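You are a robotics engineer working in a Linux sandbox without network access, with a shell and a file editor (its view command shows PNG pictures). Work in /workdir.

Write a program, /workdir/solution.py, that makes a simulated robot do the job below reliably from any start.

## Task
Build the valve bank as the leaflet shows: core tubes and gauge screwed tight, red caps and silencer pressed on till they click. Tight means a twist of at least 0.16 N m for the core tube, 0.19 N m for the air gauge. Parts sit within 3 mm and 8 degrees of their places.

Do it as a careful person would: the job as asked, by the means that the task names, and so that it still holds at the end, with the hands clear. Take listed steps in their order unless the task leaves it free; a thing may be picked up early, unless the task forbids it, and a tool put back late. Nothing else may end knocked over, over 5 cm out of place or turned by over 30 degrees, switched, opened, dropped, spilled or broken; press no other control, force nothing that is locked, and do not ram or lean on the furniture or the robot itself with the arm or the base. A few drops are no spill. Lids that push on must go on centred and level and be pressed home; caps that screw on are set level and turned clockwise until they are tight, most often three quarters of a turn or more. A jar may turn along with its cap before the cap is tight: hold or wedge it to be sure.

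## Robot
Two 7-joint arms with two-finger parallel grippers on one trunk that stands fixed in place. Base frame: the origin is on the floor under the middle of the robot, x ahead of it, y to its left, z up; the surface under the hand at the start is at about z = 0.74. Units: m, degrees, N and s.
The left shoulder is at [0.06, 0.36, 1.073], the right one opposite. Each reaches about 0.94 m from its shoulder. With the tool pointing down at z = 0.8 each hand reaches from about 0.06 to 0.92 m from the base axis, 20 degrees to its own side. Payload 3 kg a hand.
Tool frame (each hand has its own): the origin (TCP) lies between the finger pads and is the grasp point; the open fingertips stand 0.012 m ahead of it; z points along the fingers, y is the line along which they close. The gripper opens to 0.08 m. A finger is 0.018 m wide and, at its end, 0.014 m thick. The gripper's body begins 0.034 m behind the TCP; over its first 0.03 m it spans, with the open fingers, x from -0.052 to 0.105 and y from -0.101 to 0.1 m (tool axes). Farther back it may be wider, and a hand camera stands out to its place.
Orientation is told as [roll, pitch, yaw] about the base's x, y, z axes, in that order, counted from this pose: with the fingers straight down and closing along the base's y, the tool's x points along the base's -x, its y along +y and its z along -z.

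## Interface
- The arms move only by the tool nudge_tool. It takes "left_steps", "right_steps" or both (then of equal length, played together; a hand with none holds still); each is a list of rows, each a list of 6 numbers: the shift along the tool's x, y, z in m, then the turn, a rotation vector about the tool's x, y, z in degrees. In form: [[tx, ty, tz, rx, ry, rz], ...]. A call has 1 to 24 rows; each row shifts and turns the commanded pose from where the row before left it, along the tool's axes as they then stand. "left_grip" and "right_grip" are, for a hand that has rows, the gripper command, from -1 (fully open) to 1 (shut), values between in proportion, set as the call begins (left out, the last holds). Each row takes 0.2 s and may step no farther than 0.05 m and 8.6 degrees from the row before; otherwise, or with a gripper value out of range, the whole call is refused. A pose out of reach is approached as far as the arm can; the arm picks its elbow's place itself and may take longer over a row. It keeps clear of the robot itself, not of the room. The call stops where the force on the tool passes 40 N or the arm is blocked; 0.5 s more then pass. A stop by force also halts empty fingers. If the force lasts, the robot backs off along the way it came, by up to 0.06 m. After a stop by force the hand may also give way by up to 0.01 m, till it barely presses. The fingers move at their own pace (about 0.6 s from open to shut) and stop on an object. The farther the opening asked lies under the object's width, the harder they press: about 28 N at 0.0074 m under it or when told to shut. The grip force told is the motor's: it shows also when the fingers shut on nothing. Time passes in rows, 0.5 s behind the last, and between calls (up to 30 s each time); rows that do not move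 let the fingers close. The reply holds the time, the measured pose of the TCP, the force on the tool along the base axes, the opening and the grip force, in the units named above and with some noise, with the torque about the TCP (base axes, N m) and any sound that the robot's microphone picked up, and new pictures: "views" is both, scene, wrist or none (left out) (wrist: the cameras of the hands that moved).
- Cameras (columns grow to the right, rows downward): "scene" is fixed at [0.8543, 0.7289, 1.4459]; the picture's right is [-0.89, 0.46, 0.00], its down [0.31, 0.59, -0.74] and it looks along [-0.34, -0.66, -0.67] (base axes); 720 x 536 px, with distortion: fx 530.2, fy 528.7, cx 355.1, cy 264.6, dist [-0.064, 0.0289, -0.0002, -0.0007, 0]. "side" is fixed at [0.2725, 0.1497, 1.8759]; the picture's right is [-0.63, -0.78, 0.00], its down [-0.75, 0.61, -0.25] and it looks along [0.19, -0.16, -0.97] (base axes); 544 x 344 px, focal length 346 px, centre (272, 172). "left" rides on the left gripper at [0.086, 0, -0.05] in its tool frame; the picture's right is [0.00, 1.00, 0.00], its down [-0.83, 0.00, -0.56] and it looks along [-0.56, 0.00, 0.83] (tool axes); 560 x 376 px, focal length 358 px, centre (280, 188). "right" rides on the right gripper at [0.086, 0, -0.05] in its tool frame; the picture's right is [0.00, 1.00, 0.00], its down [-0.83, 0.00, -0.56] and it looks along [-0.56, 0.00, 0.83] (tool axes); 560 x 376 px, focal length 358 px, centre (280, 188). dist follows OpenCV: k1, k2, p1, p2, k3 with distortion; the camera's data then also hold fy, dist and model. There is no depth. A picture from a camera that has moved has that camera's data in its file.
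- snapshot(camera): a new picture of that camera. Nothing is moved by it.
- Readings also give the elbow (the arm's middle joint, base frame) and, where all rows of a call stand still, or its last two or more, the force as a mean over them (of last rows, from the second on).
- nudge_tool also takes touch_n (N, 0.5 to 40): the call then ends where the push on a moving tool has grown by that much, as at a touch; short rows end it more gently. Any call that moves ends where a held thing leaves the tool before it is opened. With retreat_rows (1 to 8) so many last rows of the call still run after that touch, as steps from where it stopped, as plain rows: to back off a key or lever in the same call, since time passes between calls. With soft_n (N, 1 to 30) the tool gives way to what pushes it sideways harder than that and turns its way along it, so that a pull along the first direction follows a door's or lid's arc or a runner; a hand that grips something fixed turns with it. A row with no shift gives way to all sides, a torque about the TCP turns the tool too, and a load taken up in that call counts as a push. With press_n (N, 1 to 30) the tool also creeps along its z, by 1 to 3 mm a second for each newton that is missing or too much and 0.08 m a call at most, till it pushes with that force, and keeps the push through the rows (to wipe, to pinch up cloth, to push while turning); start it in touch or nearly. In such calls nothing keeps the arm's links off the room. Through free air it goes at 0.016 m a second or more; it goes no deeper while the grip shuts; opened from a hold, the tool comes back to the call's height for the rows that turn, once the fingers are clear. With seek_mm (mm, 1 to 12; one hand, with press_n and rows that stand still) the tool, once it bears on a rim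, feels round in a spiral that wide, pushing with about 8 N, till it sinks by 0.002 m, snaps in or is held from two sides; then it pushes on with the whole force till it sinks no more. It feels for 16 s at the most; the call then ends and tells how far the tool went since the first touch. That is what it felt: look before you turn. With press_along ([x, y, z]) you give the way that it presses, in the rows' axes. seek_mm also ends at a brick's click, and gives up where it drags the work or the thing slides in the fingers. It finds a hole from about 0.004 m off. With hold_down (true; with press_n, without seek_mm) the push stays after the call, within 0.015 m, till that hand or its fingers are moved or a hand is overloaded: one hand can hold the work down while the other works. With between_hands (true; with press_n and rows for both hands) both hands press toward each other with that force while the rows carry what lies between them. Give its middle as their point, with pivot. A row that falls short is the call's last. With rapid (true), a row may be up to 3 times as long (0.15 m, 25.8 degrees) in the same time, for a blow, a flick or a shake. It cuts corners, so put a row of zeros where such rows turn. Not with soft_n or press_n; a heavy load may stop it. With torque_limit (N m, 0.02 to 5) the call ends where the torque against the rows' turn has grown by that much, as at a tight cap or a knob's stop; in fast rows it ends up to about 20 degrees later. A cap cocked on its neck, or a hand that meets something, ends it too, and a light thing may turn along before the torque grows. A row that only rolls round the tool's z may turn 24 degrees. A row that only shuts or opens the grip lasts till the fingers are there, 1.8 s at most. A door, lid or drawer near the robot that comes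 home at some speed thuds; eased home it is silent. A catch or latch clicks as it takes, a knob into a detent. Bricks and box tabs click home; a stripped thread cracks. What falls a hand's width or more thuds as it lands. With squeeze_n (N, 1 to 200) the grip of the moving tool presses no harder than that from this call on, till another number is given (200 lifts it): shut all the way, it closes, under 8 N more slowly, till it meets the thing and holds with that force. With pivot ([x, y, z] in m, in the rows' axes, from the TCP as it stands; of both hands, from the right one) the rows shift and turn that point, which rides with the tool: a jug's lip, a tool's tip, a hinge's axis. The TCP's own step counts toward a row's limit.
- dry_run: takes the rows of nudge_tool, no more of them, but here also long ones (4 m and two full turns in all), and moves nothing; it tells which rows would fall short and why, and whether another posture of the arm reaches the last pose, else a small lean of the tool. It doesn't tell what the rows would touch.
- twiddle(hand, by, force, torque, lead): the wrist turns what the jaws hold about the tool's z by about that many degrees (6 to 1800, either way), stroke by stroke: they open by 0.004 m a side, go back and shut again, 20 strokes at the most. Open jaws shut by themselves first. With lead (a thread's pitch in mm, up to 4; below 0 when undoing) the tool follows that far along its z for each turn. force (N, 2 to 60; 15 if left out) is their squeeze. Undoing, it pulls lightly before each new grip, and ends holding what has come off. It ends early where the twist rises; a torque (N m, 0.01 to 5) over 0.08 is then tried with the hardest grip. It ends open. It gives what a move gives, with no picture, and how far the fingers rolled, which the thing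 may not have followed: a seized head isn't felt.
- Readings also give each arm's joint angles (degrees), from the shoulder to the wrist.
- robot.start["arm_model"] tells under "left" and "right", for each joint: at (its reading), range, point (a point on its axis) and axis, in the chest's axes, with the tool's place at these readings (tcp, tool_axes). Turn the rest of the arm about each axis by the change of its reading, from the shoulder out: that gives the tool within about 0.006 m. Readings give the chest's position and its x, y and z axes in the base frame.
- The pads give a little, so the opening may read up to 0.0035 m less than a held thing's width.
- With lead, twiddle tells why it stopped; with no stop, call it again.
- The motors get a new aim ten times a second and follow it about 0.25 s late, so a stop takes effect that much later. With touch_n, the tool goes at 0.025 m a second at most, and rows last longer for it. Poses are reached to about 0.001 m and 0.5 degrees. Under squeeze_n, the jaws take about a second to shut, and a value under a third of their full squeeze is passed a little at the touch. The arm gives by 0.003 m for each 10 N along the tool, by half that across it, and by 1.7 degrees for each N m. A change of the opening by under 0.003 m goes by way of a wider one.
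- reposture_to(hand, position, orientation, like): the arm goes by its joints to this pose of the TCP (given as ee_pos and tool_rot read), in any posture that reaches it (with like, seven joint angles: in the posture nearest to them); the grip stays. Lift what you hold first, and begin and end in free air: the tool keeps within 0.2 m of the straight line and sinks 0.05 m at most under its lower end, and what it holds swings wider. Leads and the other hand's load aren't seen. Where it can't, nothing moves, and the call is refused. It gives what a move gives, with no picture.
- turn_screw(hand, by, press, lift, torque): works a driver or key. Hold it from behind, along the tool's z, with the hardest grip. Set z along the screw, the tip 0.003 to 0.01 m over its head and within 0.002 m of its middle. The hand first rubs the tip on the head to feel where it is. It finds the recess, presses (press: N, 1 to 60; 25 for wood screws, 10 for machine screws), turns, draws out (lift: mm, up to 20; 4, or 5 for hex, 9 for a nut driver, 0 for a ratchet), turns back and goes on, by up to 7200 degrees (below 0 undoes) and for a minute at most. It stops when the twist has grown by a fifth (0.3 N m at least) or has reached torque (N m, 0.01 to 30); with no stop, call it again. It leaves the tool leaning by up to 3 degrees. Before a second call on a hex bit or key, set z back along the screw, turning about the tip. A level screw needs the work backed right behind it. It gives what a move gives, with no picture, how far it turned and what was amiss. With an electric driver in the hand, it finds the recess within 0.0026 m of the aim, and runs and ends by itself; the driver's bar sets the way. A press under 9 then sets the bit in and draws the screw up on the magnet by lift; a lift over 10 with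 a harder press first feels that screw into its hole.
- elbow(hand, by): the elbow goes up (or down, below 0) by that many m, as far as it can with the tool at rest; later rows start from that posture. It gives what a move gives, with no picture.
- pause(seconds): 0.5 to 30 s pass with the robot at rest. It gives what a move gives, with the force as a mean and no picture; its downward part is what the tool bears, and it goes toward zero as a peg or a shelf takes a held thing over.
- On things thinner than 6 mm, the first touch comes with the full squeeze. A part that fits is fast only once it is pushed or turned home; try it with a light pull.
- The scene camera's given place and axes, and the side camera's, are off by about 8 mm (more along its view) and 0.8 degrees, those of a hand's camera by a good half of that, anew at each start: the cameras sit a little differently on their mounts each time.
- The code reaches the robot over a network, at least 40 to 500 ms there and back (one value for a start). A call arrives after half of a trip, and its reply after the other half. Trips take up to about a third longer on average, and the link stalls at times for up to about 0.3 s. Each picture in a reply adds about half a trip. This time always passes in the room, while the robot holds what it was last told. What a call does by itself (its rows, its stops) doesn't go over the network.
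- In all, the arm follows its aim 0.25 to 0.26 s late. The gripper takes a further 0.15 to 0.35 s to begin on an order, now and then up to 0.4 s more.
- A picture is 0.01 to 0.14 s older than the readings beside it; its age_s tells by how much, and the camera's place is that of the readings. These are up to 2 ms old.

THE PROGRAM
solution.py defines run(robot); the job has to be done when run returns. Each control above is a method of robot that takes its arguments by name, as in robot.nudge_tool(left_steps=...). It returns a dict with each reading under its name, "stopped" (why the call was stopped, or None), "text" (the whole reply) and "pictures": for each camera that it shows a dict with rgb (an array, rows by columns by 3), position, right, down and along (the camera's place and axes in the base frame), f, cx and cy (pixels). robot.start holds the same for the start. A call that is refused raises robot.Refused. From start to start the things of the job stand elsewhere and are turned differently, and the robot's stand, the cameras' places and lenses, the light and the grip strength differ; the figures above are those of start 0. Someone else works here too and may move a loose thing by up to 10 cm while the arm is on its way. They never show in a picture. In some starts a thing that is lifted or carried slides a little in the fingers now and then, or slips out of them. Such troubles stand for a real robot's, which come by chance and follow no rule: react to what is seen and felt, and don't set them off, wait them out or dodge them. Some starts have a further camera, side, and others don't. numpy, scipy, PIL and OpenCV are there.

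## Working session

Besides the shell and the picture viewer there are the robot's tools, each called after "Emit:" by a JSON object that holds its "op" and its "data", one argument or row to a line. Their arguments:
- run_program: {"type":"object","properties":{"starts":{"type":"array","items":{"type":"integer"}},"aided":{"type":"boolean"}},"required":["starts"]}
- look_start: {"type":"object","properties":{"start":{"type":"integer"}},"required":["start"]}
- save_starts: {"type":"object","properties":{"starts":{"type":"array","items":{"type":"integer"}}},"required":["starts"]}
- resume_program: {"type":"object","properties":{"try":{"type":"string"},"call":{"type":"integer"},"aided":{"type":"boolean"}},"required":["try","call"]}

Start 0 reads:
time_s: 0.0
left_ee_pos: [0.5188, 0.1245, 1.0134]
left_tool_rot: [0.0, 0.0, 0.0]
left_ft_force: [-0.4, 0.3, 0.6]
left_ft_torque: [-0.01, 0.01, -0.01]
left_finger_gap: 0.0799
left_grip_force: 0.1
left_joint angles: [20.8, -1.5, 6.4, 129.4, 0.2, 52.1, 27.1]
left_elbow: [0.1241, 0.3236, 1.3914]
right_ee_pos: [0.4514, -0.3175, 1.0149]
right_tool_rot: [0.0, 0.0, 0.0]
right_ft_force: [0.0, 0.6, -0.3]
right_ft_torque: [0.0, -0.01, 0.01]
right_finger_gap: 0.0798
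right_grip_force: 0.1
right_joint angles: [1.6, -22.9, 4.6, 151.3, 2.3, 51.6, 4.4]
right_elbow: [0.0121, -0.3546, 1.3956]
chest position: [-0.0, -0.0001, 1.073]
chest axes: [[1.0, 0.0004, 0.0], [-0.0004, 1.0, 0.0], [0.0, 0.0, 1.0]]
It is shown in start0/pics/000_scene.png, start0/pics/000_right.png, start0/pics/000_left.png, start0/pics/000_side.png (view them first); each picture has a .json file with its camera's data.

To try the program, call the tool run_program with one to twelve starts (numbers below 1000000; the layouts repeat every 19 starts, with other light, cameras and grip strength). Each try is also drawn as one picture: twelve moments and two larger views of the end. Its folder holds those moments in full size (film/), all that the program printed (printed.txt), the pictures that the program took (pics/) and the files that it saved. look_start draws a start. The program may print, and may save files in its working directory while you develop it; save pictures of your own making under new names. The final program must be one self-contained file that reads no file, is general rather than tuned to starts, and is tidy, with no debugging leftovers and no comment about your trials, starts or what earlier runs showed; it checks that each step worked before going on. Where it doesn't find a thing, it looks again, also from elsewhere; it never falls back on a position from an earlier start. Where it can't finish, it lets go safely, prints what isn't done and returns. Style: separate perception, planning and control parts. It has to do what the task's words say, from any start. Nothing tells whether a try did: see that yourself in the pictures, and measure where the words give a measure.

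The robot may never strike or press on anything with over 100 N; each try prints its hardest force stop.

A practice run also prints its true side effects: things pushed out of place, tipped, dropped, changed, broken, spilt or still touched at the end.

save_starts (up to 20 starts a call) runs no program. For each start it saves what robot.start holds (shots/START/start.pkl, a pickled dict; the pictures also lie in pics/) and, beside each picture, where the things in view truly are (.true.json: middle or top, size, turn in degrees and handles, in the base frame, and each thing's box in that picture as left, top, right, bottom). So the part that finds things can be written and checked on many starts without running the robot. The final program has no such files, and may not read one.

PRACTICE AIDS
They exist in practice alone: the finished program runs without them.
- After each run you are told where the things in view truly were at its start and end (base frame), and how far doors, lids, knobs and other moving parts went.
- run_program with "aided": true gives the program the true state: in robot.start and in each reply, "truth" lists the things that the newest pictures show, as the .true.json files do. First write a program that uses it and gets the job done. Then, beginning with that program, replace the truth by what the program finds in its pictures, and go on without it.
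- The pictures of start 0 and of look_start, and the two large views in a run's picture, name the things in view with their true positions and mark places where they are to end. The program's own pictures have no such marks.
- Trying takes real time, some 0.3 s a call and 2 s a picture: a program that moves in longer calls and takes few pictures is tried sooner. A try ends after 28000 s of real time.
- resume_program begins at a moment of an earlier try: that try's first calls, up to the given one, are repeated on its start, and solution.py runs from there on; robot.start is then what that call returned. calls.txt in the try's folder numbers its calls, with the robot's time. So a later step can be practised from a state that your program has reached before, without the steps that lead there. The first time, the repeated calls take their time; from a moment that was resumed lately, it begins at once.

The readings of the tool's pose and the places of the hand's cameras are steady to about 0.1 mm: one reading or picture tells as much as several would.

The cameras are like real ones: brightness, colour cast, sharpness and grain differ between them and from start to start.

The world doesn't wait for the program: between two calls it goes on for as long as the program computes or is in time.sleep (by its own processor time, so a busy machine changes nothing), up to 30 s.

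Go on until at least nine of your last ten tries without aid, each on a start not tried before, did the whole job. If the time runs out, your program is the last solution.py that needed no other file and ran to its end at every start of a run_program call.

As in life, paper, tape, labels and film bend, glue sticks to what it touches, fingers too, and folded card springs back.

```bash
cd /workdir; ls -laR . | head -50; cat start0/pics/*.json; nproc; free -g; python3 -c "import cv2, scipy, numpy; print(cv2.__version__, scipy.__version__, numpy.__version__)"; python3 --version
```

```text
.:
total 16
drwxr-xr-x  4 agent agent 4096 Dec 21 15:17 .
drwxr-xr-x 22 root  root  4096 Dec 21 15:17 ..
drwxr-xr-x  2 agent agent 4096 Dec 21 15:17 pics
drwxr-xr-x  3 agent agent 4096 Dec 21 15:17 start0

./pics:
total 8
drwxr-xr-x 2 agent agent 4096 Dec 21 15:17 .
drwxr-xr-x 4 agent agent 4096 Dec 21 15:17 ..

./start0:
total 12
drwxr-xr-x 3 agent agent 4096 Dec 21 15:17 .
drwxr-xr-x 4 agent agent 4096 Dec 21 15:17 ..
drwxr-xr-x 2 agent agent 4096 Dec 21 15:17 pics

./start0/pics:
total 1308
drwxr-xr-x 2 agent agent   4096 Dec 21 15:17 .
drwxr-xr-x 3 agent agent   4096 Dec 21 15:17 ..
-rw-r--r-- 1 agent agent    195 Jan  1  1970 000_left.json
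-rw-r--r-- 1 agent agent 255407 Jan  1  1970 000_left.png
-rw-r--r-- 1 agent agent    194 Jan  1  1970 000_right.json
-rw-r--r-- 1 agent agent 253774 Jan  1  1970 000_right.png
-rw-r--r-- 1 agent agent    276 Jan  1  1970 000_scene.json
-rw-r--r-- 1 agent agent 534347 Jan  1  1970 000_scene.png
-rw-r--r-- 1 agent agent    199 Jan  1  1970 000_side.json
-rw-r--r-- 1 agent agent 264332 Jan  1  1970 000_side.png
{"position": [0.4329, 0.1252, 1.0641], "right": [-0.0024, 1.0, 0.0004], "down": [0.8267, 0.0017, 0.5627], "along": [0.5627, 0.0017, -0.8267], "f": 358.1, "cx": 280.0, "cy": 188.0, "age_s": 0.042}{"position": [0.3641, -0.3176, 1.0654], "right": [-0.0024, 1.0, 0.0006], "down": [0.827, 0.0016, 0.5623], "along": [0.5623, 0.0018, -0.827], "f": 358.1, "cx": 280.0, "cy": 188.0, "age_s": 0.052}{"position": [0.8543, 0.7289, 1.4459], "right": [-0.8885, 0.459, 0.0], "down": [0.3067, 0.5937, -0.7439], "along": [-0.3414, -0.6609, -0.6683], "f": 530.2, "cx": 355.1, "cy": 264.6, "fy": 528.7, "dist": [-0.064, 0.0289, -0.0002, -0.0007, 0], "model": "radial", "age_s": 0.121}{"position": [0.2725, 0.1497, 1.8759], "right": [-0.6302, -0.7764, 0.0], "down": [-0.7518, 0.6102, -0.2499], "along": [0.1941, -0.1575, -0.9683], "f": 345.6, "cx": 272.0, "cy": 172.0, "age_s": 0.083}2
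               total        used        free      shared  buff/cache   available
Mem:               3           0           3           0           0           3
Swap:              0           0           0
4.12.0 1.16.1 2.3.5
Python 3.13.15
```

View /workdir/start0/pics/000_scene.png

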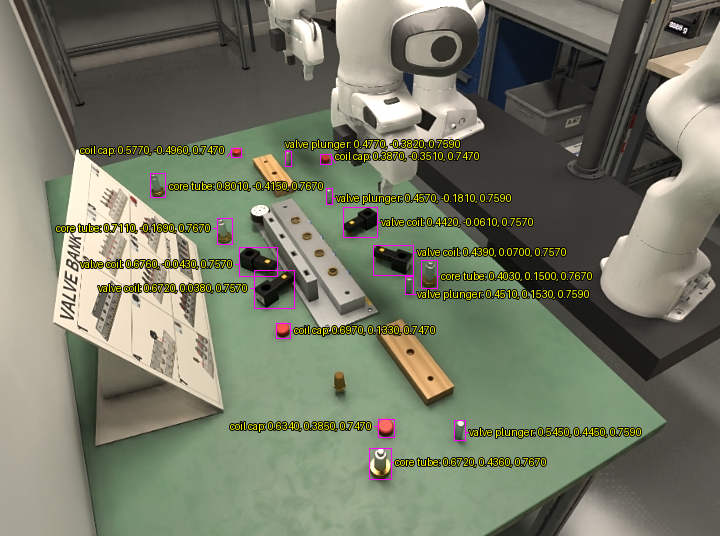

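View /workdir/start0/pics/000_right.png

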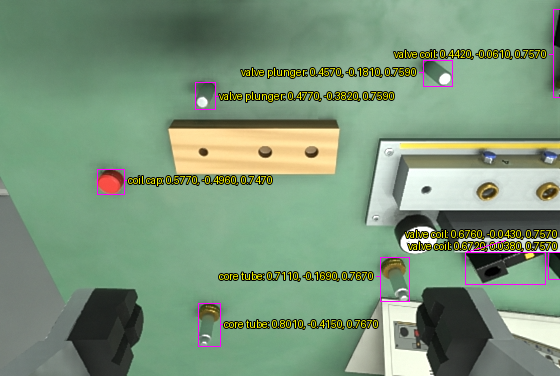

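View /workdir/start0/pics/000_left.png

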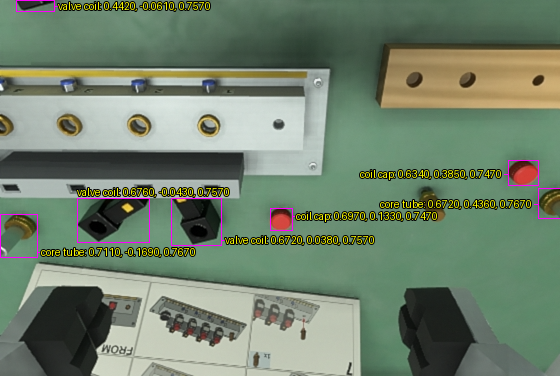

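View /workdir/start0/pics/000_side.png

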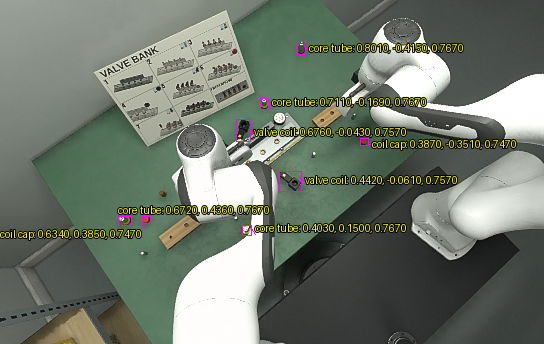

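Emit:
{"op": "save_starts", "data": {
  "starts": [0,1,2,3,4,5,6,7,8,9,10,11,12,13,14,15,16,17,18]
}}

```text
shots/0: start.pkl, pics/000_scene.true.json, pics/000_right.true.json, pics/000_left.true.json, pics/000_side.true.json
shots/1: start.pkl, pics/000_scene.true.json, pics/000_right.true.json, pics/000_left.true.json, pics/000_side.true.json
shots/2: start.pkl, pics/000_scene.true.json, pics/000_right.true.json, pics/000_left.true.json, pics/000_side.true.json
shots/3: start.pkl, pics/000_scene.true.json, pics/000_right.true.json, pics/000_left.true.json, pics/000_side.true.json
shots/4: start.pkl, pics/000_scene.true.json, pics/000_right.true.json, pics/000_left.true.json, pics/000_side.true.json
shots/5: start.pkl, pics/000_scene.true.json, pics/000_right.true.json, pics/000_left.true.json, pics/000_side.true.json
shots/6: start.pkl, pics/000_scene.true.json, pics/000_right.true.json, pics/000_left.true.json, pics/000_side.true.json
shots/7: start.pkl, pics/000_scene.true.json, pics/000_right.true.json, pics/000_left.true.json, pics/000_side.true.json
shots/8: start.pkl, pics/000_scene.true.json, pics/000_right.true.json, pics/000_left.true.json, pics/000_side.true.json
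shots/9: start.pkl, pics/000_scene.true.json, pics/000_right.true.json, pics/000_left.true.json, pics/000_side.true.json
shots/10: start.pkl, pics/000_scene.true.json, pics/000_right.true.json, pics/000_left.true.json, pics/000_side.true.json
shots/11: start.pkl, pics/000_scene.true.json, pics/000_right.true.json, pics/000_left.true.json, pics/000_side.true.json
shots/12: start.pkl, pics/000_scene.true.json, pics/000_right.true.json, pics/000_left.true.json, pics/000_side.true.json
shots/13: start.pkl, pics/000_scene.true.json, pics/000_right.true.json, pics/000_left.true.json, pics/000_side.true.json
shots/14: start.pkl, pics/000_scene.true.json, pics/000_right.true.json, pics/000_left.true.json, pics/000_side.true.json
shots/15: start.pkl, pics/000_scene.true.json, pics/000_right.true.json, pics/000_left.true.json, pics/000_side.true.json
shots/16: start.pkl, pics/000_scene.true.json, pics/000_right.true.json, pics/000_left.true.json, pics/000_side.true.json
shots/17: start.pkl, pics/000_scene.true.json, pics/000_right.true.json, pics/000_left.true.json, pics/000_side.true.json
shots/18: start.pkl, pics/000_scene.true.json, pics/000_right.true.json, pics/000_left.true.json, pics/000_side.true.json
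```

```bash
cd /workdir; ls -R shots/0; cat shots/0/pics/000_scene.true.json; echo; cat shots/0/pics/000_side.true.json; echo; python3 -c "
import pickle
d=pickle.load(open('shots/0/start.pkl','rb'))
for k,v in d.items():
    if k=='pictures':
        for c,p in v.items(): print(c,{a:(b.shape if hasattr(b,'shape') and a=='rgb' else b) for a,b in p.items()})
    else: print(k,repr(v))
"; pip list 2>/dev/null; which gcc g++ cc clang
```

```text
shots/0:
pics
start.pkl

shots/0/pics:
000_left.json
000_left.png
000_left.true.json
000_right.json
000_right.png
000_right.true.json
000_scene.json
000_scene.png
000_scene.true.json
000_side.json
000_side.png
000_side.true.json
{"time_s": 0.0, "things": [{"name": "valve plunger", "centre": [0.451, 0.153, 0.759], "size": [0.012, 0.012, 0.038], "yaw": -157.0, "tilt": 0, "foot_top_z": [0.74, 0.778], "box": [405, 276, 413, 294]}, {"name": "valve coil", "centre": [0.439, 0.07, 0.757], "size": [0.03, 0.076, 0.034], "yaw": -146.0, "tilt": 0, "foot_top_z": [0.74, 0.774], "box": [373, 245, 413, 275]}, {"name": "valve plunger", "centre": [0.545, 0.445, 0.759], "size": [0.012, 0.012, 0.038], "yaw": 30.0, "tilt": 0, "foot_top_z": [0.74, 0.778], "box": [454, 420, 465, 440]}, {"name": "valve coil", "centre": [0.672, 0.038, 0.757], "size": [0.03, 0.076, 0.034], "yaw": 108.0, "tilt": 0, "foot_top_z": [0.74, 0.774], "box": [254, 270, 294, 308]}, {"name": "valve plunger", "centre": [0.477, -0.382, 0.759], "size": [0.012, 0.012, 0.038], "yaw": -116.0, "tilt": 0, "foot_top_z": [0.74, 0.778], "box": [285, 151, 291, 166]}, {"name": "valve coil", "centre": [0.676, -0.043, 0.757], "size": [0.03, 0.076, 0.034], "yaw": 34.0, "tilt": 0, "foot_top_z": [0.74, 0.774], "box": [239, 247, 277, 276]}, {"name": "valve plunger", "centre": [0.457, -0.181, 0.759], "size":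 [0.012, 0.012, 0.038], "yaw": -121.0, "tilt": 0, "foot_top_z": [0.74, 0.778], "box": [326, 188, 332, 204]}, {"name": "valve coil", "centre": [0.442, -0.061, 0.757], "size": [0.03, 0.076, 0.034], "yaw": -77.0, "tilt": 0, "foot_top_z": [0.74, 0.774], "box": [343, 207, 377, 237]}, {"name": "core tube", "centre": [0.403, 0.15, 0.767], "size": [0.03, 0.03, 0.054], "yaw": -141.0, "tilt": 0, "foot_top_z": [0.74, 0.794], "box": [421, 260, 437, 288]}, {"name": "coil cap", "centre": [0.697, 0.133, 0.747], "size": [0.024, 0.024, 0.014], "yaw": -126.0, "tilt": 0, "foot_top_z": [0.74, 0.754], "box": [276, 323, 290, 338]}, {"name": "core tube", "centre": [0.672, 0.436, 0.767], "size": [0.03, 0.03, 0.054], "yaw": -53.0, "tilt": 0, "foot_top_z": [0.74, 0.794], "box": [369, 448, 391, 479]}, {"name": "coil cap", "centre": [0.634, 0.385, 0.747], "size": [0.024, 0.024, 0.014], "yaw": 8.0, "tilt": 0, "foot_top_z": [0.74, 0.754], "box": [378, 419, 394, 437]}, {"name": "core tube", "centre": [0.711, -0.169, 0.767], "size": [0.03, 0.03, 0.054], "yaw": 17.0, "tilt": 0, "foot_top_z": [0.74, 0.794], "box": [217, 218, 232, 244]}, {"name": "coil cap", "centre": [0.387, -0.351, 0.747], "size": [0.024, 0.024, 0.014], "yaw": 133.0, "tilt": 0, "foot_top_z": [0.74, 0.754], "box": [320, 154, 331, 164]}, {"name": "core tube", "centre": [0.801, -0.415, 0.767], "size": [0.03, 0.03, 0.054], "yaw": -140.0, "tilt": 0, "foot_top_z": [0.74, 0.794], "box": [150, 173, 165, 197]}, {"name": "coil cap", "centre": [0.577, -0.496, 0.747], "size": [0.024, 0.024, 0.014], "yaw": 113.0, "tilt": 0, "foot_top_z": [0.74, 0.754], "box": [231, 148, 241, 157]}]}
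{"time_s": 0.0, "things": [{"name": "valve plunger", "centre": [0.451, 0.153, 0.759], "size": [0.012, 0.012, 0.038], "yaw": -157.0, "tilt": 0, "foot_top_z": [0.74, 0.778]}, {"name": "valve coil", "centre": [0.439, 0.07, 0.757], "size": [0.03, 0.076, 0.034], "yaw": -146.0, "tilt": 0, "foot_top_z": [0.74, 0.774]}, {"name": "valve plunger", "centre": [0.545, 0.445, 0.759], "size": [0.012, 0.012, 0.038], "yaw": 30.0, "tilt": 0, "foot_top_z": [0.74, 0.778]}, {"name": "valve coil", "centre": [0.672, 0.038, 0.757], "size": [0.03, 0.076, 0.034], "yaw": 108.0, "tilt": 0, "foot_top_z": [0.74, 0.774]}, {"name": "valve plunger", "centre": [0.477, -0.382, 0.759], "size": [0.012, 0.012, 0.038], "yaw": -116.0, "tilt": 0, "foot_top_z": [0.74, 0.778]}, {"name": "valve coil", "centre": [0.676, -0.043, 0.757], "size": [0.03, 0.076, 0.034], "yaw": 34.0, "tilt": 0, "foot_top_z": [0.74, 0.774], "box": [236, 119, 250, 141]}, {"name": "valve plunger", "centre": [0.457, -0.181, 0.759], "size": [0.012, 0.012, 0.038], "yaw": -121.0, "tilt": 0, "foot_top_z": [0.74, 0.778]}, {"name": "valve coil", "centre": [0.442, -0.061, 0.757], "size": [0.03, 0.076, 0.034], "yaw": -77.0, "tilt": 0, "foot_top_z": [0.74, 0.774], "box": [279, 171, 301, 191]}, {"name": "core tube", "centre": [0.403, 0.15, 0.767], "size": [0.03, 0.03, 0.054], "yaw": -141.0, "tilt": 0, "foot_top_z": [0.74, 0.794], "box": [242, 225, 251, 235]}, {"name": "coil cap", "centre": [0.697, 0.133, 0.747], "size": [0.024, 0.024, 0.014], "yaw": -126.0, "tilt": 0, "foot_top_z": [0.74, 0.754]}, {"name": "core tube", "centre": [0.672, 0.436, 0.767], "size": [0.03, 0.03, 0.054], "yaw": -53.0, "tilt": 0, "foot_top_z": [0.74, 0.794], "box": [118, 216, 131, 225]}, {"name": "coil cap", "centre": [0.634, 0.385, 0.747], "size": [0.024, 0.024, 0.014], "yaw":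 8.0, "tilt": 0, "foot_top_z": [0.74, 0.754], "box": [142, 216, 150, 223]}, {"name": "core tube", "centre": [0.711, -0.169, 0.767], "size": [0.03, 0.03, 0.054], "yaw": 17.0, "tilt": 0, "foot_top_z": [0.74, 0.794], "box": [260, 98, 268, 109]}, {"name": "coil cap", "centre": [0.387, -0.351, 0.747], "size": [0.024, 0.024, 0.014], "yaw": 133.0, "tilt": 0, "foot_top_z": [0.74, 0.754], "box": [360, 138, 368, 145]}, {"name": "core tube", "centre": [0.801, -0.415, 0.767], "size": [0.03, 0.03, 0.054], "yaw": -140.0, "tilt": 0, "foot_top_z": [0.74, 0.794], "box": [297, 41, 305, 54]}, {"name": "coil cap", "centre": [0.577, -0.496, 0.747], "size": [0.024, 0.024, 0.014], "yaw": 113.0, "tilt": 0, "foot_top_z": [0.74, 0.754]}]}
stopped None
text 'time_s: 0.0\nleft_ee_pos: [0.5188, 0.1245, 1.0134]\nleft_tool_rot: [0.0, 0.0, 0.0]\nleft_ft_force: [-0.4, 0.3, 0.6]\nleft_ft_torque: [-0.01, 0.01, -0.01]\nleft_finger_gap: 0.0799\nleft_grip_force: 0.1\nleft_joint angles: [20.8, -1.5, 6.4, 129.4, 0.2, 52.1, 27.1]\nleft_elbow: [0.1241, 0.3236, 1.3914]\nright_ee_pos: [0.4514, -0.3175, 1.0149]\nright_tool_rot: [0.0, 0.0, 0.0]\nright_ft_force: [0.0, 0.6, -0.3]\nright_ft_torque: [0.0, -0.01, 0.01]\nright_finger_gap: 0.0798\nright_grip_force: 0.1\nright_joint angles: [1.6, -22.9, 4.6, 151.3, 2.3, 51.6, 4.4]\nright_elbow: [0.0121, -0.3546, 1.3956]\nchest position: [-0.0, -0.0001, 1.073]\nchest axes: [[1.0, 0.0004, 0.0], [-0.0004, 1.0, 0.0], [0.0, 0.0, 1.0]]'
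time_s 0.0
left_ee_pos [0.5188, 0.1245, 1.0134]
left_tool_rot [0.0, 0.0, 0.0]
left_ft_force [-0.4, 0.3, 0.6]
left_ft_torque [-0.01, 0.01, -0.01]
left_finger_gap 0.0799
left_grip_force 0.1
left_joint angles [20.8, -1.5, 6.4, 129.4, 0.2, 52.1, 27.1]
left_elbow [0.1241, 0.3236, 1.3914]
right_ee_pos [0.4514, -0.3175, 1.0149]
right_tool_rot [0.0, 0.0, 0.0]
right_ft_force [0.0, 0.6, -0.3]
right_ft_torque [0.0, -0.01, 0.01]
right_finger_gap 0.0798
right_grip_force 0.1
right_joint angles [1.6, -22.9, 4.6, 151.3, 2.3, 51.6, 4.4]
right_elbow [0.0121, -0.3546, 1.3956]
chest position [-0.0, -0.0001, 1.073]
chest axes [[1.0, 0.0004, 0.0], [-0.0004, 1.0, 0.0], [0.0, 0.0, 1.0]]
scene {'position': array([0.8543, 0.7289, 1.4459]), 'right': array([-0.8885,  0.459 ,  0.    ]), 'down': array([ 0.3067,  0.5937, -0.7439]), 'along': array([-0.3414, -0.6609, -0.6683]), 'f': 530.2, 'cx': 355.1, 'cy': 264.6, 'fy': 528.7, 'dist': array([-0.064 ,  0.0289, -0.0002, -0.0007,  0.    ]), 'model': 'radial', 'age_s': 0.121, 'rgb': (536, 720, 3)}
right {'position': array([ 0.3641, -0.3176,  1.0654]), 'right': array([-2.4e-03,  1.0e+00,  6.0e-04]), 'down': array([0.827 , 0.0016, 0.5623]), 'along': array([ 0.5623,  0.0018, -0.827 ]), 'f': 358.1, 'cx': 280.0, 'cy': 188.0, 'age_s': 0.052, 'rgb': (376, 560, 3)}
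left {'position': array([0.4329, 0.1252, 1.0641]), 'right': array([-2.4e-03,  1.0e+00,  4.0e-04]), 'down': array([0.8267, 0.0017, 0.5627]), 'along': array([ 0.5627,  0.0017, -0.8267]), 'f': 358.1, 'cx': 280.0, 'cy': 188.0, 'age_s': 0.042, 'rgb': (376, 560, 3)}
side {'position': array([0.2725, 0.1497, 1.8759]), 'right': array([-0.6302, -0.7764,  0.    ]), 'down': array([-0.7518,  0.6102, -0.2499]), 'along': array([ 0.1941, -0.1575, -0.9683]), 'f': 345.6, 'cx': 272.0, 'cy': 172.0, 'age_s': 0.083, 'rgb': (344, 544, 3)}
arm_model {'left': {'at': [20.81, -1.52, 6.36, 129.39, 0.21, 52.12, 27.06], 'range': [[-164.0, 164.0], [-99.0, 99.0], [-164.0, 164.0], [6.0, 174.0], [-164.0, 164.0], [-33.0, 179.0], [-209.0, 119.0]], 'point': [[0.06, 0.36, 0.0], [0.06, 0.36, 0.0], [0.0522, 0.363, 0.3159], [0.1255, 0.3253, 0.3181], [0.4405, 0.1643, 0.1474], [0.4405, 0.1643, 0.1474], [0.5189, 0.1243, 0.0404]], 'axis': [[0.0, 0.0, -1.0], [0.3552, 0.9348, 0.0], [0.0248, -0.0094, -0.9996], [0.4565, 0.8897, 0.0029], [-0.703, 0.3587, 0.6141], [0.4545, 0.8908, 0.0], [0.0, 0.0, 1.0]], 'slides': [False, False, False, False, False, False, False], 'tcp': [0.5189, 0.1243, -0.0596], 'tool_axes': [[-1.0, -0.0004, 0.0], [-0.0004, 1.0, 0.0], [0.0, 0.0, -1.0]]}, 'right': {'at': [1.64, -22.87, 4.56, 151.27, 2.26, 51.55, 4.41], 'range': [[-164.0, 164.0], [-99.0, 99.0], [-164.0, 164.0], [6.0, 174.0], [-164.0, 164.0], [-33.0, 179.0], [-209.0, 119.0]], 'point': [[0.06, -0.36, 0.0], [0.06, -0.36, 0.0], [-0.0627, -0.3635, 0.2912], [0.0128, -0.3548, 0.3231], [0.3635, -0.3243, 0.149], [0.3635, -0.3243, 0.149], [0.4513, -0.3175, 0.042]], 'axis': [[0.0, 0.0, 1.0], [-0.0285, 0.9996, 0.0], [-0.3884, -0.0111, 0.9214], [-0.1016, 0.9943, -0.0309], [0.7809, 0.0605, -0.6217], [-0.0773, 0.997, 0.0], [0.0001, 0.0, -1.0]], 'slides':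 [False, False, False, False, False, False, False], 'tcp': [0.4513, -0.3175, -0.058], 'tool_axes': [[-1.0, -0.0004, -0.0001], [-0.0004, 1.0, 0.0], [0.0001, 0.0, -1.0]]}}which: no gcc in (/usr/local/sbin:/usr/local/bin:/usr/sbin:/usr/bin:/sbin:/bin)
which: no g++ in (/usr/local/sbin:/usr/local/bin:/usr/sbin:/usr/bin:/sbin:/bin)
which: no cc in (/usr/local/sbin:/usr/local/bin:/usr/sbin:/usr/bin:/sbin:/bin)
which: no clang in (/usr/local/sbin:/usr/local/bin:/usr/sbin:/usr/bin:/sbin:/bin)
```

View /workdir/shots/0/pics/000_scene.png

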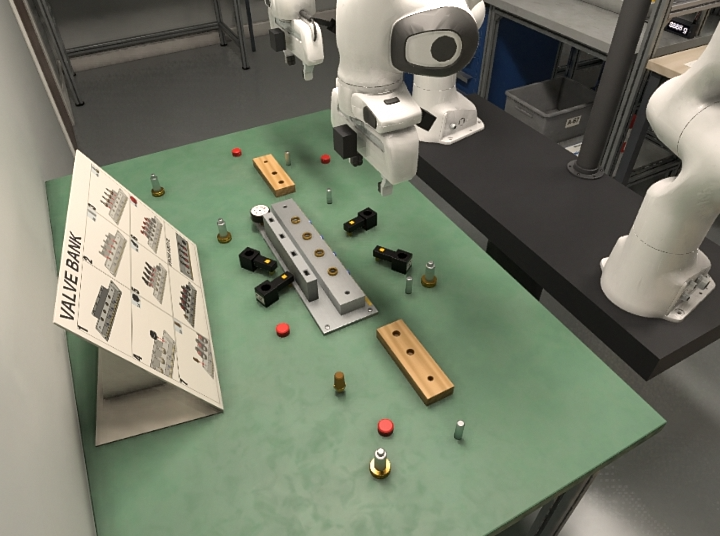

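```bash
cd /workdir; mkdir -p dev view; cat > dev/mont.py <<'E'
import sys, cv2, numpy as np
def montage(files, out, cols=3, scale=1.0, labels=None):
    ims=[cv2.imread(f) if isinstance(f,str) else f for f in files]
    ims=[cv2.resize(i,None,fx=scale,fy=scale,interpolation=cv2.INTER_AREA if scale<1 else cv2.INTER_CUBIC) for i in ims]
    h=max(i.shape[0] for i in ims); w=max(i.shape[1] for i in ims)
    rows=(len(ims)+cols-1)//cols
    M=np.zeros((rows*h,cols*w,3),np.uint8)
    for k,i in enumerate(ims):
        r,c=divmod(k,cols); M[r*h:r*h+i.shape[0],c*w:c*w+i.shape[1]]=i
        t=labels[k] if labels else (files[k][-28:] if isinstance(files[k],str) else str(k))
        cv2.putText(M,t,(c*w+4,r*h+14),0,0.45,(0,255,255),1)
    cv2.imwrite(out,M)
if __name__=='__main__':
    montage(sys.argv[4:],sys.argv[1],int(sys.argv[2]),float(sys.argv[3]))
E
python3 dev/mont.py view/m1.png 3 0.9 shots/{1..9}/pics/000_scene.png; python3 dev/mont.py view/m2.png 3 0.9 shots/{10..18}/pics/000_scene.png
```

```text
(no output)
```

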